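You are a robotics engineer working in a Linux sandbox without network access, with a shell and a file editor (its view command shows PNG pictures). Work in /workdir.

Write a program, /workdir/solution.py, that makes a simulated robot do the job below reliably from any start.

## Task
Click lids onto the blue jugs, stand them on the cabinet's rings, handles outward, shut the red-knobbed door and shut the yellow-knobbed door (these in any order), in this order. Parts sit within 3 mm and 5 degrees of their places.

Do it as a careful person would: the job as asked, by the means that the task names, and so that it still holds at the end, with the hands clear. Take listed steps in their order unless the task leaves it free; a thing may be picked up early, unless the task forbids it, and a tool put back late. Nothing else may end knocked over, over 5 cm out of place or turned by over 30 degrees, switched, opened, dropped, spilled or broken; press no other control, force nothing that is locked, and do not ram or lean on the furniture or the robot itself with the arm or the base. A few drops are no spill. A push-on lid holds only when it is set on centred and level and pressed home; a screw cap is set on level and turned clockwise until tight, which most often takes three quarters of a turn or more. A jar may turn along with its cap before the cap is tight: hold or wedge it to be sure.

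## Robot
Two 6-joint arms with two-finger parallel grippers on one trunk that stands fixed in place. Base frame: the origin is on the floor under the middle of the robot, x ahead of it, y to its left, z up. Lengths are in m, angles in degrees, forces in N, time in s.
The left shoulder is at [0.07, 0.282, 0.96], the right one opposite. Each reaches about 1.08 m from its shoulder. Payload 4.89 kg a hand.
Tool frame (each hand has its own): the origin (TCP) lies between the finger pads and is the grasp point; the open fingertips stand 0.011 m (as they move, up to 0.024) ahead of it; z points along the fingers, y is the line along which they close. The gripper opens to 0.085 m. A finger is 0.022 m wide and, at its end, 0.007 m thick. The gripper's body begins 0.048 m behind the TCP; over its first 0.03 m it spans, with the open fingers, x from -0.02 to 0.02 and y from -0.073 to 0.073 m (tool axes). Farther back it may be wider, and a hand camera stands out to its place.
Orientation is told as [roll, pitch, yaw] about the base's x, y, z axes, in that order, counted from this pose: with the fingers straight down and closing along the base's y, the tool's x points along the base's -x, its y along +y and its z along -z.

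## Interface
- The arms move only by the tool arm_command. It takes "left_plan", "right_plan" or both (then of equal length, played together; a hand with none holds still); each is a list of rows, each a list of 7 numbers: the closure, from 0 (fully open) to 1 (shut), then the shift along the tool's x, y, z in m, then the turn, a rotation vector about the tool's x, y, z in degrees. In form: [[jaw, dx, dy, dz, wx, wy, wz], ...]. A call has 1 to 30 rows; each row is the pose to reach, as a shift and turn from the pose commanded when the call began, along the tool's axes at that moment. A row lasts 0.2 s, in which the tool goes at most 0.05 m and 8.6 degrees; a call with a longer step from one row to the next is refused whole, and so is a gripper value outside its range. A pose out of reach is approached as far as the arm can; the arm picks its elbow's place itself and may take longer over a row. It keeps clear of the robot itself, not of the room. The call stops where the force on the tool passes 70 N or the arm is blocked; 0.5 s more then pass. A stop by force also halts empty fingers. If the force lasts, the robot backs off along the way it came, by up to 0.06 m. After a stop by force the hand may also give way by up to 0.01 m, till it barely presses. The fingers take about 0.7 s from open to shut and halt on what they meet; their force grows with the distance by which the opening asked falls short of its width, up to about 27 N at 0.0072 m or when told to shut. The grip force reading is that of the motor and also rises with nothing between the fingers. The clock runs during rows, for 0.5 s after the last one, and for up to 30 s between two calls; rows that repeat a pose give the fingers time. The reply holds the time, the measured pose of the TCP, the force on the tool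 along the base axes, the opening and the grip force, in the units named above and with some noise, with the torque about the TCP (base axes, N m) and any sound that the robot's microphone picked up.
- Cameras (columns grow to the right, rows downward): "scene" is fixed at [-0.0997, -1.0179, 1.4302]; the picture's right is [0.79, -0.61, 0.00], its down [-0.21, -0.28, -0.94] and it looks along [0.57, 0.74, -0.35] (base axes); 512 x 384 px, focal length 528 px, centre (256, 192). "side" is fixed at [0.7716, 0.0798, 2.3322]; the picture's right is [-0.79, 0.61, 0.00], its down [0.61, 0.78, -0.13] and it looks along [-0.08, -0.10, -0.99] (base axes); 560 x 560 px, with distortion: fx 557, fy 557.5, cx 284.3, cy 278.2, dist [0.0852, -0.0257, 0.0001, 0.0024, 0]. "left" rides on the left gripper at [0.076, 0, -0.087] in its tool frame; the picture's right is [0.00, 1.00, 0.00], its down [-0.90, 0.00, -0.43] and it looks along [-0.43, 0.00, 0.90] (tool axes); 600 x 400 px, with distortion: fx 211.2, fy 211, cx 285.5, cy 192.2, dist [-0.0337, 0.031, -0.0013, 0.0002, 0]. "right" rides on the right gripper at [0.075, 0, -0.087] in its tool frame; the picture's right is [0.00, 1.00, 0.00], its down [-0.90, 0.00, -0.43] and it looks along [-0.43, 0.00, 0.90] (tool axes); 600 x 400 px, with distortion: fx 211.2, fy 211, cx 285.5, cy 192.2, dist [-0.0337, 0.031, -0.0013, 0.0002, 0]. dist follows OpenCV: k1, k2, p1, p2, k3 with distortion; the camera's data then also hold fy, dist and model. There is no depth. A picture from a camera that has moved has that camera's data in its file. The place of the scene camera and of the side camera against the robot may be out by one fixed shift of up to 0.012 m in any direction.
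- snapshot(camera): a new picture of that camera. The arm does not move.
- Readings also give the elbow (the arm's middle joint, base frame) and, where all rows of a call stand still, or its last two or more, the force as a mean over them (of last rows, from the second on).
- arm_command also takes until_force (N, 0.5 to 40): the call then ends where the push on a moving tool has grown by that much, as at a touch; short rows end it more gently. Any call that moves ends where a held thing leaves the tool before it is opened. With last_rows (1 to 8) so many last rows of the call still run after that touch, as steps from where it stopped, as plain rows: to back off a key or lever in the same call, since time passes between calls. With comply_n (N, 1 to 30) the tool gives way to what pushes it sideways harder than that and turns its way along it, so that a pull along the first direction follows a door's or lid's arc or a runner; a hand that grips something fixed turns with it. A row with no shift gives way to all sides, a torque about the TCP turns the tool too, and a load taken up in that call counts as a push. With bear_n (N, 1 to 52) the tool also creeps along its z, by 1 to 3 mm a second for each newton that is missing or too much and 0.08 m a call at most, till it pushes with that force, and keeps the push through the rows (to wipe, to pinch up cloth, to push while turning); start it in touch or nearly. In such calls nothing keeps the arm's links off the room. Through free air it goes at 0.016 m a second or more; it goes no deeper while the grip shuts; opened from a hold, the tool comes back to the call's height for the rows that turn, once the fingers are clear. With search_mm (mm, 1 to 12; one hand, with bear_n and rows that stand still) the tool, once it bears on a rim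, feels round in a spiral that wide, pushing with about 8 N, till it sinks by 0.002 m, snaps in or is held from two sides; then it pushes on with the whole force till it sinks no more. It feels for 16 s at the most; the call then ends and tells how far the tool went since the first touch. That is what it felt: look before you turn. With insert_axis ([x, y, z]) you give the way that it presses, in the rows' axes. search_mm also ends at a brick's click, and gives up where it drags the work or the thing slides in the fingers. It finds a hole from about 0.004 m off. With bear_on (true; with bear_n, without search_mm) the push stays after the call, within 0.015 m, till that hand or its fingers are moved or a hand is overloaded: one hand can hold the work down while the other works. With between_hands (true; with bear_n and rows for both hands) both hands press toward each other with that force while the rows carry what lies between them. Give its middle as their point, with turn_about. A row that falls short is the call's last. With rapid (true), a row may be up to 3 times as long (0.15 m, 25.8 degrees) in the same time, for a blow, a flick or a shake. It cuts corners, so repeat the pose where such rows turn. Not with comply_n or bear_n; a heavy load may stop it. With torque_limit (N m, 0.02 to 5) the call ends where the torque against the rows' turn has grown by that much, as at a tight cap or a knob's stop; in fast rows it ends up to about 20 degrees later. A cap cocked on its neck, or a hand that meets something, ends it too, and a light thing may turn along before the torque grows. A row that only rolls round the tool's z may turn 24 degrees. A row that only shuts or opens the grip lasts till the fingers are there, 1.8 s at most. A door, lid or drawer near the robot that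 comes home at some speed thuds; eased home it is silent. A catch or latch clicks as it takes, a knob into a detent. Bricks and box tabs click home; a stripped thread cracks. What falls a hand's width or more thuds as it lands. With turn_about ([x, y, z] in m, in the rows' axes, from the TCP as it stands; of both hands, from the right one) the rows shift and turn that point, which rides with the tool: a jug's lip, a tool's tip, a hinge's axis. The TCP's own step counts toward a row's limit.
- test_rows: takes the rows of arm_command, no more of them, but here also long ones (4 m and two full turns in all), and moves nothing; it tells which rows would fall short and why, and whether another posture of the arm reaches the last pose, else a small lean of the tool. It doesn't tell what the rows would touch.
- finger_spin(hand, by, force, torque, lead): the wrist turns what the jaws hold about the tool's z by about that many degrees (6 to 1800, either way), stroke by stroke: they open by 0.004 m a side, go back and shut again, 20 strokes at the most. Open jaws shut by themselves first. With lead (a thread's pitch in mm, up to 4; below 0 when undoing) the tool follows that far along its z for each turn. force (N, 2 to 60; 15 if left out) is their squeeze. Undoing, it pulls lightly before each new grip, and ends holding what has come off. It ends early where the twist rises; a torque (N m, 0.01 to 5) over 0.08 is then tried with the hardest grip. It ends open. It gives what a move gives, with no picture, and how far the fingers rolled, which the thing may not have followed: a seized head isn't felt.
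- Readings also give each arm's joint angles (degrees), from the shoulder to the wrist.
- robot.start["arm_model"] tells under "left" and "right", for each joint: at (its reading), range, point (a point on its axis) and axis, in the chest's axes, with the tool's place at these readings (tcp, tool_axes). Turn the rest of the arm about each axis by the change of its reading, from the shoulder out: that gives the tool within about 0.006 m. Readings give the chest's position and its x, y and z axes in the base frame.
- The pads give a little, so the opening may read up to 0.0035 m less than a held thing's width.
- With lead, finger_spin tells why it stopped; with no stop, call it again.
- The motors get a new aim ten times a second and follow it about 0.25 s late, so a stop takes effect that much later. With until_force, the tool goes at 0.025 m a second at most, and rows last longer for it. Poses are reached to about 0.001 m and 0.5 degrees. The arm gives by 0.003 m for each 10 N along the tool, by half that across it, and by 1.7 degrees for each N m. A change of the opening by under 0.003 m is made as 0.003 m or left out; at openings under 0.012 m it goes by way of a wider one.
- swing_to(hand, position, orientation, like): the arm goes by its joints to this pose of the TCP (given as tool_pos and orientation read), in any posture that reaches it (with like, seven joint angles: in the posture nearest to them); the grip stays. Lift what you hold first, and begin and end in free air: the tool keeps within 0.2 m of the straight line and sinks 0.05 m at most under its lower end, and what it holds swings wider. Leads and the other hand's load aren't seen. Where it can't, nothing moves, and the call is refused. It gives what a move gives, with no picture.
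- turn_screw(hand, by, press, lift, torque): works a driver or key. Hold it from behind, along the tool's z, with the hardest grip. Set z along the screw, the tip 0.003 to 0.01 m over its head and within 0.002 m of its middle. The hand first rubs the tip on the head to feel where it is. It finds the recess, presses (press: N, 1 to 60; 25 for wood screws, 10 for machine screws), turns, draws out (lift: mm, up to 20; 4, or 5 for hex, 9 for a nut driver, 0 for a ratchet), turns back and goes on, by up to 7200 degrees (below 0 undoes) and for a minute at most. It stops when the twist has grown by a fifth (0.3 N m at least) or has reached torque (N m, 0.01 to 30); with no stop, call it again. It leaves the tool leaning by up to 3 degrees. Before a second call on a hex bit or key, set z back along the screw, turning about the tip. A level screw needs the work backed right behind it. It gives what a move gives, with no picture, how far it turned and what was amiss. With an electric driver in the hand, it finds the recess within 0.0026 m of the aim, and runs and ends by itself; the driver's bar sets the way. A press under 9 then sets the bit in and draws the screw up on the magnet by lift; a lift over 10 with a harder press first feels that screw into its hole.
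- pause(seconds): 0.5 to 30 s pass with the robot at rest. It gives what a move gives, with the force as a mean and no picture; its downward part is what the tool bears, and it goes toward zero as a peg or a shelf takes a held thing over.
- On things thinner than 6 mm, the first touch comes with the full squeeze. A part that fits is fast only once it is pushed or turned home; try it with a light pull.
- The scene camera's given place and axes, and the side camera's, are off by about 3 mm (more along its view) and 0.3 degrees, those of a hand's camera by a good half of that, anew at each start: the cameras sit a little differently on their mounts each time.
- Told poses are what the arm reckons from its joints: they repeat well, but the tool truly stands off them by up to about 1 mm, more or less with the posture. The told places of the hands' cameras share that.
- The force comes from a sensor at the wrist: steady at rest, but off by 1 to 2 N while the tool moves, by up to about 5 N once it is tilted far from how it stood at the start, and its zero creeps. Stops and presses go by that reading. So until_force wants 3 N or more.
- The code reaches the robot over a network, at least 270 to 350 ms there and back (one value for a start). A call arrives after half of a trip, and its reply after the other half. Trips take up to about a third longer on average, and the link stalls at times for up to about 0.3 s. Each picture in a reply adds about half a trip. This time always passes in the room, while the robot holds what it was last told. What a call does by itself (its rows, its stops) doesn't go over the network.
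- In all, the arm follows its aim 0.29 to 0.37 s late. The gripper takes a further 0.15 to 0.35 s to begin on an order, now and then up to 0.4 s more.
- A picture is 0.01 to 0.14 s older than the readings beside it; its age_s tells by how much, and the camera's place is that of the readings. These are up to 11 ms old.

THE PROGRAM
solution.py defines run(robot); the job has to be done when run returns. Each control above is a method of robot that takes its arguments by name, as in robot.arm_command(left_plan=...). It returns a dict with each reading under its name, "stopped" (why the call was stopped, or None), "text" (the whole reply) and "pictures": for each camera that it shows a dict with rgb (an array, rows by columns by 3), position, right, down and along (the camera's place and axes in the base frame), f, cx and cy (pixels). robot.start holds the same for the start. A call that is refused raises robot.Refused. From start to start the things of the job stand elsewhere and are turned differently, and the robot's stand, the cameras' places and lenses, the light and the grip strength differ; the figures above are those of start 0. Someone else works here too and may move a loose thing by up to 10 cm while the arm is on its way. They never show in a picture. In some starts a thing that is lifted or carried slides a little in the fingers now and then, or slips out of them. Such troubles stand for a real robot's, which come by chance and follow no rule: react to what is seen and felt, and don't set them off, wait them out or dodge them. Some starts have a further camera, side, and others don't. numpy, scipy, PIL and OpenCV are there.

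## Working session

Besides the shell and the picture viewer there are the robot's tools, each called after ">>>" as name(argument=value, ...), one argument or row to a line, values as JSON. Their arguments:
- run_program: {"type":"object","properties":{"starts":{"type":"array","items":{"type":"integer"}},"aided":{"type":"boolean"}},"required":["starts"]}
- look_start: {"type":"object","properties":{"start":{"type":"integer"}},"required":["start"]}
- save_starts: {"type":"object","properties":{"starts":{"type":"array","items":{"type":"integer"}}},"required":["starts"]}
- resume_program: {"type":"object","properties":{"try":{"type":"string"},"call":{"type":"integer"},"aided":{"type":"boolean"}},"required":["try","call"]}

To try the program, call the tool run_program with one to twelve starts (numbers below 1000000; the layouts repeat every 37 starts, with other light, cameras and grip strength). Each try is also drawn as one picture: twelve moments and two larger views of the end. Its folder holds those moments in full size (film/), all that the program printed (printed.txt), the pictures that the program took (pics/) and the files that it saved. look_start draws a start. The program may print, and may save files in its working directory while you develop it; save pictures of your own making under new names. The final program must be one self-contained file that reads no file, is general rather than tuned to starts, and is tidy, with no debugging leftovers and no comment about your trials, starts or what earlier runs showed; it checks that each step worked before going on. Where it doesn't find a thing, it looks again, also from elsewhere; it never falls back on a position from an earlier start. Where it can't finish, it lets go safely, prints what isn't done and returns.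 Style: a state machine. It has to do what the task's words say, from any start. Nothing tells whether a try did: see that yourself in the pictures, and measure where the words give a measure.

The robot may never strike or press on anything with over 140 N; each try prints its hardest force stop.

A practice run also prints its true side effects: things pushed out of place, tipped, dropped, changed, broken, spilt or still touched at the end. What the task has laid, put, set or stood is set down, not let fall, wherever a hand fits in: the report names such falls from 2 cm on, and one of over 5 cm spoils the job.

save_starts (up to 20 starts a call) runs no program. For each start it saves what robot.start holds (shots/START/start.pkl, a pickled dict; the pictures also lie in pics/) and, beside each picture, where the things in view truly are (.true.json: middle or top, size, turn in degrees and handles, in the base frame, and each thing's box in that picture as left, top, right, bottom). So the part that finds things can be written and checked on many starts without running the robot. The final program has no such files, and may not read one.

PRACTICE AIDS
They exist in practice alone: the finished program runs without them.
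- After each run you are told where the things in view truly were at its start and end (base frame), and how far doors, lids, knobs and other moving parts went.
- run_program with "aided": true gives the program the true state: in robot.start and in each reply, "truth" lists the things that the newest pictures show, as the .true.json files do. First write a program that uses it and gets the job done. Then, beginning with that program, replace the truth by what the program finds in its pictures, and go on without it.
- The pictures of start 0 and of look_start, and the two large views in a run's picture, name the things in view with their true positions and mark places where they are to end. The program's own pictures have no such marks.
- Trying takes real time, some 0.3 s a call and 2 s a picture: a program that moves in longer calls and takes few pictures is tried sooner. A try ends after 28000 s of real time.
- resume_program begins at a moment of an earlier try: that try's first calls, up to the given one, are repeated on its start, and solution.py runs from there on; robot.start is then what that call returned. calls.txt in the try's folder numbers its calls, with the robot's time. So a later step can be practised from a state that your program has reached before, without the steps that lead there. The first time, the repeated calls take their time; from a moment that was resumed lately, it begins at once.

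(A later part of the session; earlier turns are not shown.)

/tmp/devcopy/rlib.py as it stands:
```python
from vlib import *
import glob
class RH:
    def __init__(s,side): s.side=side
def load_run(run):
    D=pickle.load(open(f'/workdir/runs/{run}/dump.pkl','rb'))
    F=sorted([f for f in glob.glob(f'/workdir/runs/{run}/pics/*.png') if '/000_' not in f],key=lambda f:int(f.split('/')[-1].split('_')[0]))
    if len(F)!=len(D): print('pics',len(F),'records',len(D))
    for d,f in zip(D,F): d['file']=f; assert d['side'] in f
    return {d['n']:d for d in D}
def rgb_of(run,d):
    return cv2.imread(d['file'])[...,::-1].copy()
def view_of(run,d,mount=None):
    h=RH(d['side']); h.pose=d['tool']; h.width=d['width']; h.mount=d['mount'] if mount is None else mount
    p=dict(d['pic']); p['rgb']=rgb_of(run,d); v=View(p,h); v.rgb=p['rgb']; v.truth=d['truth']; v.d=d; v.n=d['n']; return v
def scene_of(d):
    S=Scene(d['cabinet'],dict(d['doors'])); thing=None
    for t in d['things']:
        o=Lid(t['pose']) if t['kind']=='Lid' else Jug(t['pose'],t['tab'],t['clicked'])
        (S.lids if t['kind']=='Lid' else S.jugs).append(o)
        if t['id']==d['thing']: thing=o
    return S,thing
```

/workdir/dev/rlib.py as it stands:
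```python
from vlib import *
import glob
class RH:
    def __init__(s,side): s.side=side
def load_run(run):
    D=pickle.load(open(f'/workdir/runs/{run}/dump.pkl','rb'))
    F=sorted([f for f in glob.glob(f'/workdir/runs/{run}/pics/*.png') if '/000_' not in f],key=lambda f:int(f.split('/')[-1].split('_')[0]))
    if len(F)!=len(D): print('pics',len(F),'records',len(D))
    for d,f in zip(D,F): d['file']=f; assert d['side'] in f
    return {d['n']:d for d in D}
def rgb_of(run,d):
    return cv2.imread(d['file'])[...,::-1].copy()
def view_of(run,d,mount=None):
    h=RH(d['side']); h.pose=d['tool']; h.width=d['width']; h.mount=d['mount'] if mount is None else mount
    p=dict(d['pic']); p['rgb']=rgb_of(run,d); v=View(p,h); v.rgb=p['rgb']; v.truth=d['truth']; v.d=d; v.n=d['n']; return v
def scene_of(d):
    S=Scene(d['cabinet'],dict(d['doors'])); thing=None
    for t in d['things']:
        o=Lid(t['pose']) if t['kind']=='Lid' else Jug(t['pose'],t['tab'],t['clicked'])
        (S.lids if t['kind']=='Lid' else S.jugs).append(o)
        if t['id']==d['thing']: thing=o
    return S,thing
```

>>> run_program(
  starts=[75,78,79,80,81,82,83,84,85,86,88,89],
  aided=true,
)

```text
start 75: the program ran to its end; ended at 1143 s after 436 calls; force stops 0; side effects: none; picture: runs/018_start75/film.png
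truly, at the start (base frame, m): small blue jug middle [0.616, 0.329, 0.796], turned -151.0 degrees; small blue jug middle [0.487, 0.227, 0.796], turned 12.0 degrees; small blue jug middle [1.085, -0.301, 0.796], turned 131.0 degrees; blue lid middle [0.61, -0.013, 0.745], turned -75.0 degrees; blue lid middle [0.698, -0.101, 0.745], turned -35.0 degrees; blue lid middle [0.786, -0.189, 0.745], turned 5.0 degrees; red-knobbed door middle [0.562, 0.08, 0.851], turned to 112.0 degrees (shut 0.0, open 120.0); yellow-knobbed door middle [0.879, -0.237, 0.851], turned to 112.0 degrees (shut 0.0, open 120.0); jug cabinet middle [0.835, 0.037, 0.849], turned -45.0 degrees
truly, at the end (base frame, m): small blue jug middle [0.615, 0.328, 0.796], turned -151.0 degrees; small blue jug middle [0.487, 0.227, 0.796], turned 12.0 degrees; small blue jug middle [1.071, -0.456, 0.744], turned 91.0 degrees; blue lid middle [0.483, 0.244, 0.873], turned -69.0 degrees; blue lid middle [0.624, 0.312, 0.873], turned -30.0 degrees; blue lid middle [0.799, -0.158, 0.745], turned 105.0 degrees; red-knobbed door middle [0.562, 0.08, 0.851], turned to 112.0 degrees (shut 0.0, open 120.0); yellow-knobbed door middle [0.879, -0.237, 0.851], turned to 112.0 degrees (shut 0.0, open 120.0)
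truly, parts that move: red-knobbed door turns from 0 (shut) to 120 (open) degrees: 112 at the start, 112 to 112 on the way, 112 at the end; yellow-knobbed door turns from 0 (shut) to 120 (open) degrees: 112 at the start, 112 to 112 on the way, 112 at the end; teal gift box left front ear turns from 90 (shut) to 0 (open) degrees: 0 at the start, 0 to 0 on the way, 0 at the end; teal gift box left outer wall turns from 90 (shut) to 0 (open) degrees: 0 at the start, 0 to 0 on the way, 0 at the end; teal gift box left wall top turns from 90 (shut) to 0 (open) degrees: 0 at the start, 0 to 0 on the way, 0 at the end; teal gift box left inner wall turns from 90 (shut) to 0 (open) degrees: 0 at the start, 0 to 0 on the way, 0 at the end; teal gift box front wall turns from 90 (shut) to 0 (open) degrees: 0 at the start, 0 to 0 on the way, 0 at the end; teal gift box right front ear turns from 90 (shut) to 0 (open) degrees: 0 at the start, 0 to 0 on the way, 0 at the end
carry: the right arm was stopped: stopped in row 9 (right hand): the held thing left the tool; the commanded pose is now the measured one
take: the fingers did not close on the thing
take: the fingers did not close on the thing
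take: the fingers did not close on the thing
approach: a jug is not where it was
carry: the right arm was stopped: stopped in row 13 (right hand): the held thing left the tool; the commanded pose is now the measured one
choose: no move is left that would help
choose: no move is left that would help
Not done: 1 of 3 jugs without a lid.
Not done: 3 of 3 jugs not on a ring.
Not done: the red-knobbed door is not shut.
Not done: the yellow-knobbed door is not shut.

start 78: the program ran to its end; ended at 886 s after 351 calls; force stops 0; side effects: none; picture: runs/018_start78/film.png
truly, at the start (base frame, m): small blue jug middle [0.645, 0.304, 0.796], turned 167.0 degrees; small blue jug middle [0.421, 0.276, 0.796], turned -158.0 degrees; small blue jug middle [0.976, -0.251, 0.796], turned 49.0 degrees; blue lid middle [0.61, 0.058, 0.745], turned -75.0 degrees; blue lid middle [0.698, -0.03, 0.745], turned -35.0 degrees; blue lid middle [0.786, -0.119, 0.745], turned 5.0 degrees; red-knobbed door middle [0.562, 0.15, 0.851], turned to 112.0 degrees (shut 0.0, open 120.0); yellow-knobbed door middle [0.879, -0.167, 0.851], turned to 112.0 degrees (shut 0.0, open 120.0); jug cabinet middle [0.835, 0.107, 0.849], turned -45.0 degrees
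truly, at the end (base frame, m): small blue jug middle [0.834, 0.105, 0.806], turned -46.0 degrees; small blue jug middle [0.755, 0.185, 0.806], turned -47.0 degrees; small blue jug middle [0.914, 0.027, 0.806], turned -46.0 degrees; blue lid middle [0.847, 0.118, 0.883], turned 57.0 degrees; blue lid middle [0.927, 0.04, 0.883], turned -145.0 degrees; blue lid middle [0.768, 0.197, 0.883], turned 122.0 degrees; red-knobbed door middle [0.711, 0.111, 0.851], turned to 0.0 degrees (shut 0.0, open 120.0); yellow-knobbed door middle [0.839, -0.018, 0.851], turned to -0.0 degrees (shut 0.0, open 120.0)
truly, parts that move: red-knobbed door turns from 0 (shut) to 120 (open) degrees: 112 at the start, 0 to 112 on the way, 0 at the end; yellow-knobbed door turns from 0 (shut) to 120 (open) degrees: 112 at the start, 0 to 112 on the way, -0 at the end; left glass door turns from 0 (shut) to 95 (open) degrees: 0 at the start, 0 to 0 on the way, 0 at the end; teal gift box left front ear turns from 90 (shut) to 0 (open) degrees: 0 at the start, 0 to 0 on the way, 0 at the end; teal gift box left outer wall turns from 90 (shut) to 0 (open) degrees: 0 at the start, 0 to 0 on the way, 0 at the end; teal gift box left wall top turns from 90 (shut) to 0 (open) degrees: 0 at the start, 0 to 0 on the way, 0 at the end; teal gift box left inner wall turns from 90 (shut) to 0 (open) degrees: 0 at the start, 0 to 0 on the way, 0 at the end; teal gift box front wall turns from 90 (shut) to 0 (open) degrees: 0 at the start, 0 to 0 on the way, 0 at the end
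approach: a lid is not where it was

start 79: the program ran to its end; ended at 852 s after 352 calls; force stops 0; side effects: none; picture: runs/018_start79/film.png
truly, at the start (base frame, m): small blue jug middle [0.568, 0.232, 0.796], turned 53.0 degrees; small blue jug middle [0.383, 0.243, 0.796], turned 131.0 degrees; small blue jug middle [0.945, -0.312, 0.796], turned 112.0 degrees; blue lid middle [0.6, 0.049, 0.745], turned 128.0 degrees; blue lid middle [0.663, -0.066, 0.745], turned -35.0 degrees; blue lid middle [0.751, -0.154, 0.745], turned 5.0 degrees; red-knobbed door middle [0.526, 0.115, 0.851], turned to 112.0 degrees (shut 0.0, open 120.0); yellow-knobbed door middle [0.843, -0.202, 0.851], turned to 112.0 degrees (shut 0.0, open 120.0)
truly, at the end (base frame, m): small blue jug middle [0.8, 0.07, 0.806], turned -45.0 degrees; small blue jug middle [0.719, 0.15, 0.806], turned -46.0 degrees; small blue jug middle [0.878, -0.007, 0.806], turned -47.0 degrees; blue lid middle [0.732, 0.162, 0.883], turned -51.0 degrees; blue lid middle [0.812, 0.082, 0.883], turned -127.0 degrees; blue lid middle [0.891, 0.005, 0.883], turned -149.0 degrees; red-knobbed door middle [0.675, 0.075, 0.851], turned to 0.0 degrees (shut 0.0, open 120.0); yellow-knobbed door middle [0.804, -0.053, 0.851], turned to -0.0 degrees (shut 0.0, open 120.0)
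truly, parts that move: red-knobbed door turns from 0 (shut) to 120 (open) degrees: 112 at the start, 0 to 112 on the way, 0 at the end; yellow-knobbed door turns from 0 (shut) to 120 (open) degrees: 112 at the start, 0 to 112 on the way, -0 at the end; left glass door turns from 0 (shut) to 95 (open) degrees: 0 at the start, 0 to 0 on the way, 0 at the end; teal gift box right outer wall turns from 90 (shut) to 0 (open) degrees: 0 at the start, 0 to 0 on the way, 0 at the end; teal gift box front wall turns from 90 (shut) to 0 (open) degrees: 0 at the start, 0 to 0 on the way, 0 at the end; teal gift box left front ear turns from 90 (shut) to 0 (open) degrees: 0 at the start, 0 to 0 on the way, 0 at the end; teal gift box left outer wall turns from 90 (shut) to 0 (open) degrees: 0 at the start, 0 to 0 on the way, 0 at the end; teal gift box left wall top turns from 90 (shut) to 0 (open) degrees: 0 at the start, 0 to 0 on the way, 0 at the end

start 80: the program ran to its end; ended at 984 s after 366 calls; force stops 0; side effects: none; picture: runs/018_start80/film.png
truly, at the start (base frame, m): small blue jug middle [0.51, 0.302, 0.796], turned 177.0 degrees; small blue jug middle [0.398, 0.102, 0.796], turned -65.0 degrees; small blue jug middle [0.972, -0.385, 0.796], turned -160.0 degrees; blue lid middle [0.539, -0.083, 0.745], turned -75.0 degrees; blue lid middle [0.627, -0.172, 0.745], turned -35.0 degrees; blue lid middle [0.716, -0.26, 0.745], turned 5.0 degrees; red-knobbed door middle [0.491, 0.009, 0.851], turned to 112.0 degrees (shut 0.0, open 120.0); yellow-knobbed door middle [0.808, -0.308, 0.851], turned to 112.0 degrees (shut 0.0, open 120.0); jug cabinet middle [0.765, -0.034, 0.849], turned -45.0 degrees; pine board middle [0.704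, -0.095, 0.722], turned -45.0 degrees; plastic cup middle [0.764, 0.311, 0.76], turned -55.0 degrees
truly, at the end (base frame, m): small blue jug middle [0.843, -0.114, 0.806], turned -45.0 degrees; small blue jug middle [0.763, -0.035, 0.806], turned -45.0 degrees; small blue jug middle [0.685, 0.044, 0.806], turned -45.0 degrees; blue lid middle [0.855, -0.102, 0.883], turned 68.0 degrees; blue lid middle [0.776, -0.022, 0.883], turned -10.0 degrees; blue lid middle [0.697, 0.056, 0.883], turned 165.0 degrees; red-knobbed door middle [0.64, -0.031, 0.851], turned to 0.0 degrees (shut 0.0, open 120.0); yellow-knobbed door middle [0.768, -0.159, 0.851], turned to -0.0 degrees (shut 0.0, open 120.0)
truly, parts that move: red-knobbed door turns from 0 (shut) to 120 (open) degrees: 112 at the start, 0 to 112 on the way, 0 at the end; yellow-knobbed door turns from 0 (shut) to 120 (open) degrees: 112 at the start, 0 to 112 on the way, -0 at the end; left glass door turns from 0 (shut) to 95 (open) degrees: 0 at the start, 0 to 0 on the way, 0 at the end; teal gift box left front ear turns from 90 (shut) to 0 (open) degrees: 0 at the start, 0 to 0 on the way, 0 at the end; teal gift box left outer wall turns from 90 (shut) to 0 (open) degrees: 0 at the start, 0 to 0 on the way, 0 at the end; teal gift box left wall top turns from 90 (shut) to 0 (open) degrees: 0 at the start, 0 to 0 on the way, 0 at the end; teal gift box left inner wall turns from 90 (shut) to 0 (open) degrees: 0 at the start, 0 to 0 on the way, 0 at the end; teal gift box front wall turns from 90 (shut) to 0 (open) degrees: 0 at the start, 0 to 0 on the way, 0 at the end
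take: a lid is not where it was

start 81: the program ran to its end; ended at 866 s after 346 calls; force stops 0; side effects: none; picture: runs/018_start81/film.png
truly, at the start (base frame, m): small blue jug middle [0.56, 0.394, 0.796], turned 103.0 degrees; small blue jug middle [0.404, 0.214, 0.796], turned -115.0 degrees; small blue jug middle [0.914, -0.338, 0.796], turned 22.0 degrees; blue lid middle [0.574, 0.023, 0.745], turned -75.0 degrees; blue lid middle [0.663, -0.066, 0.745], turned -35.0 degrees; blue lid middle [0.729, -0.173, 0.745], turned 121.0 degrees; red-knobbed door middle [0.526, 0.115, 0.851], turned to 112.0 degrees (shut 0.0, open 120.0); yellow-knobbed door middle [0.843, -0.202, 0.851], turned to 112.0 degrees (shut 0.0, open 120.0); jug cabinet middle [0.8, 0.072, 0.849], turned -45.0 degrees; pine board middle [0.739, 0.011, 0.722], turned -45.0 degrees
truly, at the end (base frame, m): small blue jug middle [0.879, -0.008, 0.806], turned -45.0 degrees; small blue jug middle [0.72, 0.149, 0.806], turned -45.0 degrees; small blue jug middle [0.799, 0.071, 0.806], turned -46.0 degrees; blue lid middle [0.732, 0.162, 0.883], turned 0.0 degrees; blue lid middle [0.892, 0.005, 0.883], turned -178.0 degrees; blue lid middle [0.812, 0.083, 0.883], turned 43.0 degrees; red-knobbed door middle [0.675, 0.075, 0.851], turned to 0.0 degrees (shut 0.0, open 120.0); yellow-knobbed door middle [0.804, -0.053, 0.851], turned to -0.0 degrees (shut 0.0, open 120.0)
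truly, parts that move: red-knobbed door turns from 0 (shut) to 120 (open) degrees: 112 at the start, 0 to 112 on the way, 0 at the end; yellow-knobbed door turns from 0 (shut) to 120 (open) degrees: 112 at the start, 0 to 112 on the way, -0 at the end; left glass door turns from 0 (shut) to 95 (open) degrees: 0 at the start, 0 to 0 on the way, 0 at the end; teal gift box right outer wall turns from 90 (shut) to 0 (open) degrees: 0 at the start, 0 to 0 on the way, 0 at the end; teal gift box right wall top turns from 90 (shut) to 0 (open) degrees: 0 at the start, 0 to 0 on the way, 0 at the end; teal gift box right inner wall turns from 90 (shut) to 0 (open) degrees: 0 at the start, 0 to 0 on the way, 0 at the end; teal gift box front wall turns from 90 (shut) to 0 (open) degrees: 0 at the start, 0 to 0 on the way, 0 at the end; teal gift box right back ear turns from 90 (shut) to 0 (open) degrees: 0 at the start, 0 to 0 on the way, 0 at the end
approach: a lid is not where it was

start 82: the program ran to its end; ended at 1219 s after 506 calls; force stops 0; side effects: none; picture: runs/018_start82/film.png
truly, at the start (base frame, m): small blue jug middle [0.612, 0.29, 0.796], turned 55.0 degrees; small blue jug middle [0.439, 0.259, 0.796], turned -132.0 degrees; small blue jug middle [1.055, -0.272, 0.796], turned -48.0 degrees; blue lid middle [0.645, 0.093, 0.745], turned -75.0 degrees; blue lid middle [0.733, 0.005, 0.745], turned -35.0 degrees; blue lid middle [0.809, -0.091, 0.745], turned -130.0 degrees; red-knobbed door middle [0.597, 0.186, 0.851], turned to 112.0 degrees (shut 0.0, open 120.0); yellow-knobbed door middle [0.914, -0.131, 0.851], turned to 112.0 degrees (shut 0.0, open 120.0)
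truly, at the end (base frame, m): small blue jug middle [0.87, 0.141, 0.806], turned -45.0 degrees; small blue jug middle [0.548, 0.252, 0.756], turned 137.0 degrees; small blue jug middle [0.948, 0.062, 0.806], turned -45.0 degrees; blue lid middle [0.578, 0.325, 0.768], turned 145.0 degrees; blue lid middle [0.882, 0.154, 0.883], turned -171.0 degrees; blue lid middle [0.961, 0.075, 0.883], turned -90.0 degrees; red-knobbed door middle [0.614, 0.156, 0.851], turned to 91.0 degrees (shut 0.0, open 120.0); yellow-knobbed door middle [0.914, -0.131, 0.851], turned to 112.0 degrees (shut 0.0, open 120.0)
truly, parts that move: red-knobbed door turns from 0 (shut) to 120 (open) degrees: 112 at the start, 91 to 112 on the way, 91 at the end; yellow-knobbed door turns from 0 (shut) to 120 (open) degrees: 112 at the start, 112 to 112 on the way, 112 at the end; teal gift box left front ear turns from 90 (shut) to 0 (open) degrees: 0 at the start, 0 to 0 on the way, 0 at the end; teal gift box left outer wall turns from 90 (shut) to 0 (open) degrees: 0 at the start, 0 to 0 on the way, 0 at the end; teal gift box left wall top turns from 90 (shut) to 0 (open) degrees: 0 at the start, 0 to 0 on the way, 0 at the end; teal gift box left inner wall turns from 90 (shut) to 0 (open) degrees: 0 at the start, 0 to 0 on the way, 0 at the end; teal gift box front wall turns from 90 (shut) to 0 (open) degrees: 0 at the start, 0 to 0 on the way, 0 at the end; teal gift box right outer wall turns from 90 (shut) to 0 (open) degrees: 0 at the start, 0 to 0 on the way, 0 at the end
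take: the right arm was stopped: stopped in row 5 (right hand): the held thing left the tool; the commanded pose is now the measured one
take: the fingers met something on their way in
take: the fingers met something on their way in
take: the fingers met something on their way in
take: a jug is not where it was
Not done: 1 of 3 jugs not on a ring.
Not done: the red-knobbed door is not shut.
Not done: the yellow-knobbed door is not shut.

start 83: the program ran to its end; ended at 767 s after 319 calls; force stops 0; side effects: none; picture: runs/018_start83/film.png
truly, at the start (base frame, m): small blue jug middle [0.608, 0.318, 0.796], turned 38.0 degrees; small blue jug middle [0.407, 0.169, 0.796], turned 137.0 degrees; small blue jug middle [0.924, -0.359, 0.796], turned 9.0 degrees; blue lid middle [0.574, 0.023, 0.745], turned -75.0 degrees; blue lid middle [0.633, -0.095, 0.745], turned -134.0 degrees; blue lid middle [0.711, -0.175, 0.745], turned 137.0 degrees; red-knobbed door middle [0.526, 0.115, 0.851], turned to 112.0 degrees (shut 0.0, open 120.0); yellow-knobbed door middle [0.843, -0.202, 0.851], turned to 112.0 degrees (shut 0.0, open 120.0); jug cabinet middle [0.8, 0.072, 0.849], turned -45.0 degrees; plastic cup middle [0.799, 0.417, 0.76], turned -55.0 degrees; bottle cap middle [1.018, 0.255, 0.918], turned -45.0 degrees
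truly, at the end (base frame, m): small blue jug middle [0.799, 0.071, 0.806], turned -46.0 degrees; small blue jug middle [0.72, 0.15, 0.806], turned -45.0 degrees; small blue jug middle [0.879, -0.008, 0.806], turned -46.0 degrees; blue lid middle [0.733, 0.163, 0.883], turned 88.0 degrees; blue lid middle [0.812, 0.083, 0.883], turned 86.0 degrees; blue lid middle [0.891, 0.004, 0.883], turned 75.0 degrees; red-knobbed door middle [0.675, 0.076, 0.851], turned to 0.0 degrees (shut 0.0, open 120.0); yellow-knobbed door middle [0.804, -0.053, 0.851], turned to -0.0 degrees (shut 0.0, open 120.0)
truly, parts that move: red-knobbed door turns from 0 (shut) to 120 (open) degrees: 112 at the start, 0 to 112 on the way, 0 at the end; yellow-knobbed door turns from 0 (shut) to 120 (open) degrees: 112 at the start, 0 to 112 on the way, -0 at the end; left glass door turns from 0 (shut) to 95 (open) degrees: 0 at the start, 0 to 0 on the way, 0 at the end; teal gift box left front ear turns from 90 (shut) to 0 (open) degrees: 0 at the start, 0 to 0 on the way, 0 at the end; teal gift box left outer wall turns from 90 (shut) to 0 (open) degrees: 0 at the start, 0 to 0 on the way, 0 at the end; teal gift box left wall top turns from 90 (shut) to 0 (open) degrees: 0 at the start, 0 to 0 on the way, 0 at the end; teal gift box left inner wall turns from 90 (shut) to 0 (open) degrees: 0 at the start, 0 to 0 on the way, 0 at the end; teal gift box front wall turns from 90 (shut) to 0 (open) degrees: 0 at the start, 0 to 0 on the way, 0 at the end

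start 84: the program ran to its end; ended at 857 s after 330 calls; force stops 0; side effects: none; picture: runs/018_start84/film.png
truly, at the start (base frame, m): small blue jug middle [0.598, 0.35, 0.796], turned 91.0 degrees; small blue jug middle [0.503, 0.206, 0.796], turned -56.0 degrees; small blue jug middle [0.946, -0.16, 0.796], turned -33.0 degrees; blue lid middle [0.586, 0.047, 0.745], turned -59.0 degrees; blue lid middle [0.663, -0.066, 0.745], turned -35.0 degrees; blue lid middle [0.751, -0.154, 0.745], turned 5.0 degrees; red-knobbed door middle [0.526, 0.115, 0.851], turned to 112.0 degrees (shut 0.0, open 120.0); yellow-knobbed door middle [0.843, -0.202, 0.851], turned to 112.0 degrees (shut 0.0, open 120.0); jug cabinet middle [0.8, 0.072, 0.849], turned -45.0 degrees
truly, at the end (base frame, m): small blue jug middle [0.878, -0.008, 0.806], turned -46.0 degrees; small blue jug middle [0.72, 0.148, 0.806], turned -44.0 degrees; small blue jug middle [0.799, 0.07, 0.806], turned -45.0 degrees; blue lid middle [0.891, 0.004, 0.883], turned 173.0 degrees; blue lid middle [0.811, 0.082, 0.883], turned -21.0 degrees; blue lid middle [0.732, 0.161, 0.883], turned 23.0 degrees; red-knobbed door middle [0.675, 0.075, 0.851], turned to 0.0 degrees (shut 0.0, open 120.0); yellow-knobbed door middle [0.804, -0.053, 0.851], turned to -0.0 degrees (shut 0.0, open 120.0)
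truly, parts that move: red-knobbed door turns from 0 (shut) to 120 (open) degrees: 112 at the start, 0 to 112 on the way, 0 at the end; yellow-knobbed door turns from 0 (shut) to 120 (open) degrees: 112 at the start, 0 to 112 on the way, -0 at the end; left glass door turns from 0 (shut) to 95 (open) degrees: 0 at the start, 0 to 0 on the way, 0 at the end; teal gift box right front ear turns from 90 (shut) to 0 (open) degrees: 0 at the start, 0 to 0 on the way, 0 at the end; teal gift box right outer wall turns from 90 (shut) to 0 (open) degrees: 0 at the start, 0 to 0 on the way, 0 at the end; teal gift box right wall top turns from 90 (shut) to 0 (open) degrees: 0 at the start, 0 to 0 on the way, 0 at the end; teal gift box right inner wall turns from 90 (shut) to 0 (open) degrees: 0 at the start, 0 to 0 on the way, 0 at the end; teal gift box front wall turns from 90 (shut) to 0 (open) degrees: 0 at the start, 0 to 0 on the way, 0 at the end

start 85: the program ran to its end; ended at 937 s after 392 calls; force stops 0; side effects: none; picture: runs/018_start85/film.png
truly, at the start (base frame, m): small blue jug middle [0.408, 0.456, 0.744], turned -135.0 degrees; small blue jug middle [0.347, 0.156, 0.796], turned 118.0 degrees; small blue jug middle [0.89, -0.327, 0.796], turned -90.0 degrees; blue lid middle [0.523, -0.008, 0.745], turned -48.0 degrees; blue lid middle [0.627, -0.101, 0.745], turned -35.0 degrees; blue lid middle [0.716, -0.19, 0.745], turned 5.0 degrees; red-knobbed door middle [0.491, 0.079, 0.851], turned to 112.0 degrees (shut 0.0, open 120.0); yellow-knobbed door middle [0.808, -0.237, 0.851], turned to 112.0 degrees (shut 0.0, open 120.0); jug cabinet middle [0.765, 0.036, 0.849], turned -45.0 degrees; pine board middle [0.704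, -0.025, 0.722], turned -45.0 degrees
truly, at the end (base frame, m): small blue jug middle [0.843, -0.044, 0.806], turned -45.0 degrees; small blue jug middle [0.684, 0.114, 0.806], turned -45.0 degrees; small blue jug middle [0.764, 0.034, 0.806], turned -45.0 degrees; blue lid middle [0.855, -0.031, 0.883], turned -20.0 degrees; blue lid middle [0.697, 0.127, 0.883], turned 167.0 degrees; blue lid middle [0.776, 0.047, 0.883], turned 56.0 degrees; red-knobbed door middle [0.64, 0.04, 0.851], turned to 0.0 degrees (shut 0.0, open 120.0); yellow-knobbed door middle [0.768, -0.088, 0.851], turned to -0.0 degrees (shut 0.0, open 120.0)
truly, parts that move: red-knobbed door turns from 0 (shut) to 120 (open) degrees: 112 at the start, 0 to 112 on the way, 0 at the end; yellow-knobbed door turns from 0 (shut) to 120 (open) degrees: 112 at the start, 0 to 112 on the way, -0 at the end; left glass door turns from 0 (shut) to 95 (open) degrees: 0 at the start, 0 to 0 on the way, 0 at the end; teal gift box right front ear turns from 90 (shut) to 0 (open) degrees: 0 at the start, 0 to 0 on the way, 0 at the end; teal gift box right outer wall turns from 90 (shut) to 0 (open) degrees: 0 at the start, 0 to 0 on the way, 0 at the end; teal gift box right wall top turns from 90 (shut) to 0 (open) degrees: 0 at the start, 0 to 0 on the way, 0 at the end; teal gift box right inner wall turns from 90 (shut) to 0 (open) degrees: 0 at the start, 0 to 0 on the way, 0 at the end; teal gift box front wall turns from 90 (shut) to 0 (open) degrees: 0 at the start, 0 to 0 on the way, 0 at the end
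carry: the right arm was stopped: stopped in row 13 (right hand): the held thing left the tool; the commanded pose is now the measured one

start 86: the program ran to its end; ended at 791 s after 298 calls; force stops 0; side effects: none; picture: runs/018_start86/film.png
truly, at the start (base frame, m): small blue jug middle [0.475, 0.304, 0.796], turned -150.0 degrees; small blue jug middle [0.396, 0.147, 0.796], turned 72.0 degrees; small blue jug middle [0.874, -0.375, 0.796], turned -51.0 degrees; blue lid middle [0.552, 0.004, 0.745], turned 13.0 degrees; blue lid middle [0.627, -0.101, 0.745], turned -35.0 degrees; blue lid middle [0.716, -0.189, 0.745], turned 5.0 degrees; red-knobbed door middle [0.491, 0.08, 0.851], turned to 112.0 degrees (shut 0.0, open 120.0); yellow-knobbed door middle [0.808, -0.237, 0.851], turned to 112.0 degrees (shut 0.0, open 120.0); jug cabinet middle [0.765, 0.037, 0.849], turned -45.0 degrees; plastic cup middle [0.764, 0.382, 0.76], turned -55.0 degrees; bottle cap middle [0.983, 0.219, 0.918], turned -45.0 degrees; pine board middle [0.704, -0.025, 0.722], turned -45.0 degrees
truly, at the end (base frame, m): small blue jug middle [0.684, 0.115, 0.806], turned -46.0 degrees; small blue jug middle [0.764, 0.035, 0.806], turned -45.0 degrees; small blue jug middle [0.843, -0.044, 0.806], turned -46.0 degrees; blue lid middle [0.697, 0.127, 0.883], turned 114.0 degrees; blue lid middle [0.776, 0.048, 0.883], turned -148.0 degrees; blue lid middle [0.856, -0.031, 0.883], turned 15.0 degrees; red-knobbed door middle [0.64, 0.04, 0.851], turned to 0.0 degrees (shut 0.0, open 120.0); yellow-knobbed door middle [0.768, -0.088, 0.851], turned to -0.0 degrees (shut 0.0, open 120.0)
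truly, parts that move: red-knobbed door turns from 0 (shut) to 120 (open) degrees: 112 at the start, 0 to 112 on the way, 0 at the end; yellow-knobbed door turns from 0 (shut) to 120 (open) degrees: 112 at the start, 0 to 112 on the way, -0 at the end; left glass door turns from 0 (shut) to 95 (open) degrees: 0 at the start, 0 to 0 on the way, 0 at the end; teal gift box right front ear turns from 90 (shut) to 0 (open) degrees: 0 at the start, 0 to 0 on the way, 0 at the end; teal gift box right outer wall turns from 90 (shut) to 0 (open) degrees: 0 at the start, 0 to 0 on the way, 0 at the end; teal gift box right wall top turns from 90 (shut) to 0 (open) degrees: 0 at the start, 0 to 0 on the way, 0 at the end; teal gift box right inner wall turns from 90 (shut) to 0 (open) degrees: 0 at the start, 0 to 0 on the way, 0 at the end; teal gift box front wall turns from 90 (shut) to 0 (open) degrees: 0 at the start, 0 to 0 on the way, 0 at the end

start 88: the program ran to its end; ended at 832 s after 325 calls; force stops 0; side effects: none; picture: runs/018_start88/film.png
truly, at the start (base frame, m): small blue jug middle [0.601, 0.29, 0.796], turned 25.0 degrees; small blue jug middle [0.442, 0.16, 0.796], turned -165.0 degrees; small blue jug middle [1.035, -0.354, 0.796], turned 36.0 degrees; blue lid middle [0.61, -0.013, 0.745], turned -75.0 degrees; blue lid middle [0.698, -0.101, 0.745], turned -35.0 degrees; blue lid middle [0.755, -0.222, 0.745], turned 79.0 degrees; red-knobbed door middle [0.562, 0.08, 0.851], turned to 112.0 degrees (shut 0.0, open 120.0); yellow-knobbed door middle [0.879, -0.237, 0.851], turned to 112.0 degrees (shut 0.0, open 120.0)
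truly, at the end (base frame, m): small blue jug middle [0.914, -0.043, 0.806], turned -45.0 degrees; small blue jug middle [0.835, 0.036, 0.806], turned -45.0 degrees; small blue jug middle [0.755, 0.115, 0.806], turned -46.0 degrees; blue lid middle [0.847, 0.048, 0.883], turned 50.0 degrees; blue lid middle [0.927, -0.031, 0.883], turned -99.0 degrees; blue lid middle [0.768, 0.127, 0.883], turned 27.0 degrees; red-knobbed door middle [0.711, 0.04, 0.851], turned to 0.0 degrees (shut 0.0, open 120.0); yellow-knobbed door middle [0.839, -0.088, 0.851], turned to -0.0 degrees (shut 0.0, open 120.0)
truly, parts that move: red-knobbed door turns from 0 (shut) to 120 (open) degrees: 112 at the start, 0 to 112 on the way, 0 at the end; yellow-knobbed door turns from 0 (shut) to 120 (open) degrees: 112 at the start, 0 to 112 on the way, -0 at the end; teal gift box left front ear turns from 90 (shut) to 0 (open) degrees: 0 at the start, 0 to 0 on the way, 0 at the end; teal gift box left outer wall turns from 90 (shut) to 0 (open) degrees: 0 at the start, 0 to 0 on the way, 0 at the end; teal gift box left inner wall turns from 90 (shut) to 0 (open) degrees: 0 at the start, 0 to 0 on the way, 0 at the end; teal gift box front wall turns from 90 (shut) to 0 (open) degrees: 0 at the start, 0 to 0 on the way, 0 at the end; kitchen scale tare button slides from 0 (shut) to 2 (open) mm: -0 at the start, -0 to -0 on the way, -0 at the end

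start 89: the program ran to its end; ended at 800 s after 342 calls; force stops 0; side effects: none; picture: runs/018_start89/film.png
truly, at the start (base frame, m): small blue jug middle [0.632, 0.254, 0.796], turned 102.0 degrees; small blue jug middle [0.417, 0.068, 0.796], turned 87.0 degrees; small blue jug middle [1.062, -0.411, 0.796], turned -29.0 degrees; blue lid middle [0.61, -0.083, 0.745], turned -75.0 degrees; blue lid middle [0.735, -0.125, 0.745], turned -45.0 degrees; blue lid middle [0.776, -0.286, 0.745], turned 143.0 degrees; red-knobbed door middle [0.562, 0.009, 0.851], turned to 112.0 degrees (shut 0.0, open 120.0); yellow-knobbed door middle [0.879, -0.308, 0.851], turned to 112.0 degrees (shut 0.0, open 120.0); jug cabinet middle [0.835, -0.034, 0.849], turned -45.0 degrees
truly, at the end (base frame, m): small blue jug middle [0.834, -0.035, 0.806], turned -47.0 degrees; small blue jug middle [0.754, 0.044, 0.806], turned -45.0 degrees; small blue jug middle [0.913, -0.113, 0.806], turned -46.0 degrees; blue lid middle [0.767, 0.056, 0.883], turned 158.0 degrees; blue lid middle [0.847, -0.023, 0.883], turned -178.0 degrees; blue lid middle [0.926, -0.101, 0.883], turned 109.0 degrees; red-knobbed door middle [0.711, -0.031, 0.851], turned to 0.0 degrees (shut 0.0, open 120.0); yellow-knobbed door middle [0.839, -0.159, 0.851], turned to -0.0 degrees (shut 0.0, open 120.0)
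truly, parts that move: red-knobbed door turns from 0 (shut) to 120 (open) degrees: 112 at the start, 0 to 112 on the way, 0 at the end; yellow-knobbed door turns from 0 (shut) to 120 (open) degrees: 112 at the start, 0 to 112 on the way, -0 at the end; teal gift box left front ear turns from 90 (shut) to 0 (open) degrees: 0 at the start, 0 to 0 on the way, 0 at the end; teal gift box left outer wall turns from 90 (shut) to 0 (open) degrees: 0 at the start, 0 to 0 on the way, 0 at the end; teal gift box left wall top turns from 90 (shut) to 0 (open) degrees: 0 at the start, 0 to 0 on the way, 0 at the end; teal gift box left inner wall turns from 90 (shut) to 0 (open) degrees: 0 at the start, 0 to 0 on the way, 0 at the end; teal gift box front wall turns from 90 (shut) to 0 (open) degrees: 0 at the start, 0 to 0 on the way, 0 at the end; teal gift box back wall turns from 90 (shut) to 0 (open) degrees: 0 at the start, 0 to 0 on the way, 0 at the end
```

```bash
cd /workdir/dev; python3 summ.py 018 | cut -c1-260
```

```text
018_start75 END {'move': 14, 'trouble': 8, 'seat': 1, 'stuck': 6} real=1510 pecks 1 minsup [0.05, 0.63] slips 1 t the tool; the commanded pose is now the measured one | choose: no move is left that would help | choose: no move is left that would help | Not don
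    #52 r stop='stopped in row 9 (right hand): the held thing left the tool; the commanded pose is now the measured one' F=[-0.3 -0.4 -0.1] w=0.0000 ['heard: thud'] [608.6 -12.5 988.8]
    #288 r stop='stopped in row 13 (right hand): the held thing left the tool; the commanded pose is now the measured one' F=[ 1.7 -1.7  0. ] w=0.0000 ['heard: thud'] [ 846.9 -366.3 1045.4]
    TIME CAP
018_start78 END {'move': 10, 'trouble': 1, 'seat': 1, 'slide': 1} real=1261 pecks 1 minsup [0.05, 0.43] slips 0 approach: a lid is not where it was | 
    final [ 0.8 -0.7] -1deg [1.2 0. ] -2deg [0.1 0.8] -1deg
018_start79 END {'move': 10, 'seat': 1, 'slide': 1} real=1056 pecks 2 minsup [0.5, 0.5] slips 0 
    final [ 1.9 -0.3] 0deg [ 0.2 -0.3] -1deg [-1.   1.1] -2deg
018_start80 END {'move': 10, 'trouble': 1, 'seat': 1, 'slide': 1} real=1444 pecks 1 minsup [0.1, 0.53] slips 0 take: a lid is not where it was | 
    final [-0.8  0.6] 0deg [-0.7 -0.1] 0deg [0.8 0.6] 0deg
018_start81 END {'move': 10, 'trouble': 1, 'seat': 1, 'slide': 0} real=1152 pecks 2 minsup [0.08, 0.49] slips 0 approach: a lid is not where it was | 
    final [-0.2  1.1] 0deg [ 1.3 -0.3] 0deg [0.1 0.4] -1deg
018_start82 END {'move': 15, 'seat': 1, 'slide': 1, 'trouble': 5} real=1538 pecks 3 minsup [0.23, 0.36] slips 2 : the fingers met something on their way in | take: the fingers met something on their way in | take: the fingers met something on their way in | ta
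    #285 r stop='stopped in row 5 (right hand): the held thing left the tool; the commanded pose is now the measured one' F=[-0.1  2.  -0.8] w=0.0000 [] [458.7 253.  885.6]
    TIME CAP
018_start83 END {'move': 9, 'seat': 1, 'slide': 0} real=1292 pecks 0 minsup [0.5, 0.51] slips 0 
    final [ 1.  -0.5] -1deg [0.8 0.2] 0deg [0.2 0.9] -1deg
018_start84 END {'move': 9, 'seat': 1, 'slide': 1} real=1293 pecks 1 minsup [0.51, 0.51] slips 2 
    final [-0.6  0.4] -1deg [ 1.7 -1. ] 1deg [ 0.5 -0.3] 0deg
018_start85 END {'move': 11, 'trouble': 1, 'seat': 1, 'slide': 1} real=1204 pecks 0 minsup [0.49, 0.53] slips 1 carry: the right arm was stopped: stopped in row 13 (right hand): the held thing left the tool; the commanded pose is now the measured one | 
    #53 r stop='stopped in row 13 (right hand): the held thing left the tool; the commanded pose is now the measured one' F=[ 0.  -0.1  0.4] w=0.0000 ['heard: thud'] [ 716.5 -187.7 1072.1]
    final [-0.6  0.4] 0deg [ 0.2 -0.3] 0deg [ 0.9 -0.3] 0deg
018_start86 END {'move': 8, 'seat': 1, 'slide': 1} real=1241 pecks 0 minsup [0.51, 0.53] slips 1 
    final [ 0.4 -0.1] -1deg [ 0.7 -0.1] 0deg [ 0.2 -0.1] -1deg
018_start88 END {'move': 9, 'seat': 1, 'slide': 1} real=1354 pecks 1 minsup [0.41, 0.43] slips 3 
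    final [-0.4  0.9] 0deg [1.1 0.2] 0deg [0.7 0.2] -1deg
018_start89 END {'move': 9, 'seat': 1, 'slide': 1} real=1034 pecks 2 minsup [0.55, 0.59] slips 2 
    final [0.3 0.2] -2deg [-0.3 -0.5] 0deg [-1.5  0.9] -1deg
```

```bash
cd /workdir/dev; grep -n "" ../runs/018_start75/log.txt | sed -n '48,175p' | grep -v "door \(red\|yellow\)" | cut -c1-190
```

```text
48:    locate #95 Jug n2 sup 0.84/0.84 cnt 94 moved [-0.2  0.2  0. ] 0.0deg err [-0.5  1.  -0.4] [-0.6  0.7  0.1] dyaw -0 tilt 0/0
49:      #97 r stop='touch' F=[-0.1 -0.3  1.5] w=0.0120 [] 
50:    feel left 20.5
51:      #99 r stop='touch' F=[-0.6  0.   1.2] w=0.0120 [] 
52:    feel left 3.4
53: press_lid #99 t=266 real=357 
54:      #104 r stop=None F=[-2.  -1.  19.5] w=0.0120 ['heard: snap'] 
55:    locate #108 Jug n1 sup 0.87/0.87 cnt 173 moved [-1.2 -1.   0. ] 0.8deg err [-1.5  0.1 -0.4] [-0.7 -0.1  0.1] dyaw 1 tilt 0/0
56: choose #108 t=279 real=372 
57:APPROACH #108 t=279 real=375 right Lid tab 15>15 (-0.00,-0.12)>(-0.34,0.12)  c6.1
58:    locate #112 Lid n1 sup 0.97/0.97 cnt 99 moved [-0.  -0.3  0. ] 0.0deg err [-0.8  0.7  0.1]  dyaw -1 tilt 0/0
59:    locate #114 Lid n2 sup 0.87/0.87 cnt 154 moved [0.1 0.3 0. ] 0.0deg err [-0.7  1.   0.1]  dyaw -1 tilt 0/0
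60: take #115 t=297 real=391 
61:    locate #117 Lid n1 sup 0.74/0.74 cnt 174 moved [0.1 0.7 0. ] 0.0deg err [-0.5  1.7  0.1]  dyaw -1 tilt 0/0
62:    held #120 Lid sup 0.73 cnt 172 w 0.0120 moved [-0.2  0.9 -1.5] 0.1deg err [-0.   1.7 -1.7]  dyaw 0 tilt 0/0
63: carry #120 t=305 real=402 
64:    held #124 Lid sup 0.74 cnt 171 w 0.0120 moved [1.2 0.6 0.3] 0.2deg err [ 0.7  1.6 -0.9]  dyaw -0 tilt 0/0
65: seat_lid #124 t=318 real=424 
66:    held #125 Lid sup 0.75 cnt 171 w 0.0120 moved [-0.  -0.1 -0.1] 0.2deg err [ 0.7  2.6 -1. ]  dyaw -0 tilt 0/0
67:    locate #127 Jug n1 sup 0.83/0.83 cnt 130 moved [1.2 1.3 0. ] 0.2deg err [-1.   0.7 -0.4] [0.5 2.  0.1] dyaw -1 tilt 0/0
68:    held #129 Lid sup 0.76 cnt 172 w 0.0120 moved [-0.4  0.4 -0.1] 0.2deg err [ 0.2  2.4 -1.7]  dyaw -0 tilt 1/0
69:    locate #129 Jug n2 sup 0.68/0.85 cnt 98 moved [-0.1  0.1  0. ] 0.1deg err [-1.   0.8 -0.4] [0.5 2.2 0.1] dyaw -1 tilt 0/0
70:      #131 r stop='touch' F=[ 0.6 -0.8  2. ] w=0.0120 [] 
71:    feel left 3.6
72: press_lid #131 t=333 real=445 
73:      #136 r stop=None F=[-0.5 -2.4 18.3] w=0.0120 ['heard: snap'] 
74:    locate #140 Jug n1 sup 0.86/0.86 cnt 171 moved [-1.  -2.4  0. ] 0.1deg err [-1.1 -0.6 -0.4] [-0.7  0.7  0.1] dyaw -1 tilt 0/0
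75: choose #140 t=347 real=468 
76:APPROACH #140 t=347 real=484 right Jug rim 45>45 (0.41,-0.00)>(0.37,-0.06)  c3.7
77:    locate #144 Jug n1 sup 0.67/0.67 cnt 160 moved [0.5 0.1 0. ] 0.0deg err [ 0.8  1.8 -0.4] [1.1 1.9 0.1] dyaw -0 tilt 0/0
78:    locate #147 Jug n2 sup 0.71/0.79 cnt 123 moved [-0.3 -0.1  0. ] 0.4deg err [ 0.4  1.7 -0.4] [0.5 2.1 0.1] dyaw 0 tilt 0/0
79: take #148 t=375 real=510 
80:    locate #150 Jug n1 sup 0.83/0.83 cnt 151 moved [-0.1 -0.2  0. ] 0.2deg err [ 0.4  1.5 -0.4] [0.6 1.7 0.1] dyaw 0 tilt 0/0
81:TROUBLE take the fingers did not close on the thing
82: recover #151 t=382 real=517 
83: survey #157 t=398 real=531 
86:  stock from 8 views; doors {'red': 110.00729427958427, 'yellow': 110.326713904802} cabinet [779.6 -18.  722.1] -44.9 [([0.649, 0.11, 0.722], 112.0), ([0.909, -0.149, 0.722], 112.0)]
87:     Jug [-395.7  -24.5    0. ] kept 98.57849229746029 True err [-1.  -0.3 -0.4] [-0.2 -0.5  0.1] dyaw 1 tilt 0/0
88:     Jug [411.4   0.5   0. ] kept None False err [ 0.4  0.9 -0.4] [-0.3  1.2  0.1] dyaw 0 tilt 0/0
89:     Jug [-343.9  123.6    0. ] kept -58.06254695269196 True err [-0.2 -0.1 -0.4] [-0.6  0.7  0.1] dyaw -0 tilt 0/0
90:     Lid [ 124.9 -116.5    0. ] kept   err [-0.1  0.3  0.1]  dyaw 1 tilt 0/0
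91: choose #177 t=438 real=598 
92:APPROACH #177 t=438 real=611 right Jug rim 45>45 (0.41,0.00)>(0.37,-0.06)  c4.4
93:    locate #180 Jug n1 sup 0.64/0.63 cnt 158 moved [0.3 0.3 0. ] 0.0deg err [ 0.8  1.1 -0.4] [0.1 1.4 0.1] dyaw 0 tilt 0/0
94:    locate #184 Jug n2 sup 0.73/0.85 cnt 122 moved [-0.3  0.   0. ] 0.1deg err [ 0.5  1.1 -0.4] [-0.2  1.4  0.1] dyaw 0 tilt 0/0
95: take #185 t=473 real=638 
96:    locate #187 Jug n1 sup 0.86/0.86 cnt 151 moved [ 0.  -0.3  0. ] 0.1deg err [ 0.5  0.9 -0.4] [-0.2  1.2  0.1] dyaw 0 tilt 0/0
97:TROUBLE take the fingers did not close on the thing
98: recover #188 t=479 real=644 
99: survey #193 t=494 real=657 
102:  stock from 8 views; doors {'red': 110.01942252811078, 'yellow': 110.40309180396477} cabinet [779.6 -18.  722.1] -44.9 [([0.649, 0.11, 0.722], 112.0), ([0.909, -0.149, 0.722], 112.0)]
103:     Jug [-395.7  -24.5    0. ] kept 98.57849229746029 True err [-1.  -0.3 -0.4] [-0.1 -0.4  0.1] dyaw 1 tilt 0/0
104:     Jug [408.8   1.6   0. ] kept None False err [-0.6  1.6 -0.4] [0.4 1.2 0.1] dyaw -0 tilt 0/0
105:     Jug [-344.   123.7    0. ] kept -58.06254695269196 True err [-0.2  0.  -0.4] [-0.6  0.9  0.1] dyaw -0 tilt 0/0
106:     Lid [ 125.1 -116.3    0. ] kept   err [0.1 0.3 0.1]  dyaw 1 tilt 0/0
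107: choose #213 t=534 real=724 
108:APPROACH #213 t=534 real=750 right Jug rim 45>45 (0.41,0.00)>(0.37,-0.06)  c5.3
109:    locate #216 Jug n1 sup 0.64/0.63 cnt 155 moved [0.6 0.1 0. ] 0.0deg err [ 0.   1.7 -0.4] [1.  1.3 0.1] dyaw -0 tilt 0/0
110:    locate #219 Jug n2 sup 0.72/0.83 cnt 124 moved [-0.4 -0.3  0. ] 0.4deg err [-0.4  1.5 -0.4] [0.3 1.4 0.1] dyaw 0 tilt 0/0
111: take #220 t=567 real=773 
112:    locate #222 Jug n1 sup 0.87/0.87 cnt 148 moved [-0.  0.  0.] 0.1deg err [-0.5  1.6 -0.4] [0.1 1.6 0.1] dyaw 0 tilt 0/0
113:TROUBLE take the fingers did not close on the thing
114: recover #223 t=574 real=780 
115: survey #228 t=588 real=791 
118:  stock from 8 views; doors {'red': 110.05548966892951, 'yellow': 110.3195793860865} cabinet [779.6 -18.  722.1] -44.9 [([0.649, 0.11, 0.722], 112.0), ([0.909, -0.149, 0.722], 112.0)]
119:     Jug [-395.9  -24.5    0. ] kept 98.57849229746029 True err [-1.2 -0.3 -0.4] [-0.5 -0.5  0.1] dyaw 1 tilt 0/0
120:     Jug [406.8   2.1   0. ] kept None False err [ 0.3  1.4 -0.4] [1.3 1.  0.1] dyaw -1 tilt 0/0
121:     Jug [-344.1  123.3    0. ] kept -58.06254695269196 True err [-0.6 -0.1 -0.4] [-1.   0.7  0.1] dyaw -0 tilt 0/0
122:     Lid [ 125.1 -116.3    0. ] kept   err [0.1 0.3 0.1]  dyaw 1 tilt 0/0
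123: choose #248 t=628 real=862 
124:APPROACH #248 t=628 real=872 right Jug rim 30>30 (0.41,0.00)>(0.37,-0.06)  c6.2
125:    locate #251 Jug n1 sup 0.66/0.66 cnt 158 moved [0.5 0.3 0. ] 0.0deg err [ 0.8  1.6 -0.4] [1.9 1.2 0.1] dyaw -1 tilt 0/0
126:    locate #254 Jug n2 sup 0.41/0.05 cnt 113 moved [-0. -0.  0.] 0.3deg err [  8.9 -51.4  -0.4] [ 11.1 -53.1   0.1] dyaw -2 tilt 0/0
127:TROUBLE approach a jug is not where it was
128: recover #254 t=659 real=892 
129: survey #257 t=669 real=899 
132:  stock from 8 views; doors {'red': 110.43135041815783, 'yellow': 110.37137261992734} cabinet [779.6 -18.  722.1] -44.9 [([0.649, 0.11, 0.722], 112.0), ([0.909, -0.149, 0.722], 112.0)]
133:     Jug [-395.9  -24.4    0. ] kept 98.57849229746029 True err [-1.1 -0.1 -0.4] [-0.4 -0.3  0.1] dyaw 1 tilt 0/0
134:     Jug [-344.3  123.5    0. ] kept -58.06254695269196 True err [-0.6  0.1 -0.4] [-0.7  1.1  0.1] dyaw -0 tilt 0/0
135:     Jug [363.1  33.7   0. ]  None False err [-0.6  1.9 -0.4] [0.4 1.5 0.1] dyaw 0 tilt 0/0
136:     Lid [ 124.9 -116.5    0. ] kept   err [-0.2  0.3  0.1]  dyaw 1 tilt 0/0
137: choose #275 t=706 real=983 
138:APPROACH #275 t=706 real=1005 right Jug rim 45>45 (0.36,0.03)>(0.00,-0.08)  c7.1
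139:    locate #278 Jug n1 sup 0.71/0.71 cnt 168 moved [0.2 0.2 0. ] 0.7deg err [-0.3  1.9 -0.4] [1.3 0.9 0.1] dyaw -1 tilt 0/0
140:    locate #281 Jug n2 sup 0.76/0.84 cnt 125 moved [-0.2 -0.1  0. ] 0.9deg err [-0.6  1.9 -0.4] [0.3 1.7 0.1] dyaw 0 tilt 0/0
141: take #282 t=743 real=1035 
142:    locate #284 Jug n1 sup 0.82/0.82 cnt 148 moved [ 0.3 -0.1  0. ] 0.0deg err [-0.4  1.8 -0.4] [0.6 1.5 0.1] dyaw 0 tilt 0/0
143:    held #287 Jug sup 0.78 cnt 134 w 0.0077 moved [-3.   1.5  0. ] 1.0deg err [-0.5  1.6 -0.3] [-0.1  2.1 -1.1] dyaw 0 tilt 0/0
144: carry #287 t=752 real=1047 
145:      #288 r stop='stopped in row 13 (right hand): the held thing left the tool; the commanded pose is now the measured one' F=[ 1.7 -1.7  0. ] w=0.0000 ['heard: thud'] [ 846.9 -366.3 10
146:TROUBLE carry the right arm was stopped: stopped in row 13 (right hand): the held thing left the tool; the commanded pose is now the measured one
147: recover #288 t=763 real=1081 
148:    lowered to -6.5
149: survey #296 t=787 real=1098 
152:  stock from 8 views; doors {'red': 110.1064266682809, 'yellow': 110.37899534988284} cabinet [779.6 -18.  722.1] -44.9 [([0.649, 0.11, 0.722], 112.0), ([0.909, -0.149, 0.722], 112.0)]
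153:     Jug [-395.8  -24.5    0. ] kept 98.57849229746029 True err [-1.1 -0.3 -0.4] [-0.5 -0.5  0.1] dyaw 1 tilt 0/0
154:     Jug [-344.1  123.3    0. ] kept -58.06254695269196 True err [-0.6 -0.2 -0.4] [-1.   0.7  0.1] dyaw 0 tilt 0/0
155:     Jug [ 465.3 -160.2   23.9]  None False err [ 0.4  1.8 -1.6] [-0.   2.8 -1.6] dyaw -3 tilt 86/87
156:     Lid [ 124.9 -116.5    0. ] kept   err [-0.2  0.3  0.1]  dyaw 1 tilt 0/0
157: choose #314 t=824 real=1149 
158:TROUBLE choose no move is left that would help
159: recover #314 t=824 real=1161 
160: survey #316 t=848 real=1177 
163:  stock from 8 views; doors {'red': 110.16134376080242, 'yellow': 110.23931710176286} cabinet [779.6 -18.  722.1] -44.9 [([0.649, 0.11, 0.722], 112.0), ([0.909, -0.149, 0.722], 112.0)]
164:     Jug [-395.8  -24.6    0. ] kept 98.57849229746029 True err [-1.1 -0.3 -0.4] [-0.3 -0.5  0.1] dyaw 1 tilt 0/0
165:     Jug [-344.1  123.5    0. ] kept -58.06254695269196 True err [-0.5 -0.1 -0.4] [-1.1  0.7  0.1] dyaw 0 tilt 0/0
166:     Jug [ 465.2 -160.5   24.2] kept None False err [ 0.1  1.8 -1.3] [-0.4  2.7 -1.6] dyaw -3 tilt 86/87
167:     Lid [ 125.  -116.5    0. ] kept   err [-0.1  0.3  0.1]  dyaw 1 tilt 0/0
168: choose #333 t=884 real=1226 
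169:APPROACH #333 t=884 real=1237 right Lid tab 0>0 (0.13,-0.12)>(0.11,-0.08)  c1.2
170:    locate #337 Lid n1 sup 0.97/0.97 cnt 97 moved [-0.4  0.3  0. ] 0.0deg err [-0.4  0.6  0.1]  dyaw 1 tilt 0/0
171:    locate #339 Lid n2 sup 0.90/0.87 cnt 131 moved [ 0.3 -0.2  0. ] 0.0deg err [-0.2  0.4  0.1]  dyaw 1 tilt 0/0
172: take #340 t=920 real=1259 
173:    locate #342 Lid n1 sup 0.77/0.77 cnt 153 moved [ 0.3 -0.7  0. ] 0.0deg err [ 0.1 -0.3  0.1]  dyaw 1 tilt 0/0
174:    held #345 Lid sup 0.80 cnt 149 w 0.0120 moved [ 0.7 -0.6 -0.9] 0.1deg err [-0.8 -0.  -0.5]  dyaw 0 tilt 0/0
175: carry #345 t=928 real=1268 
```

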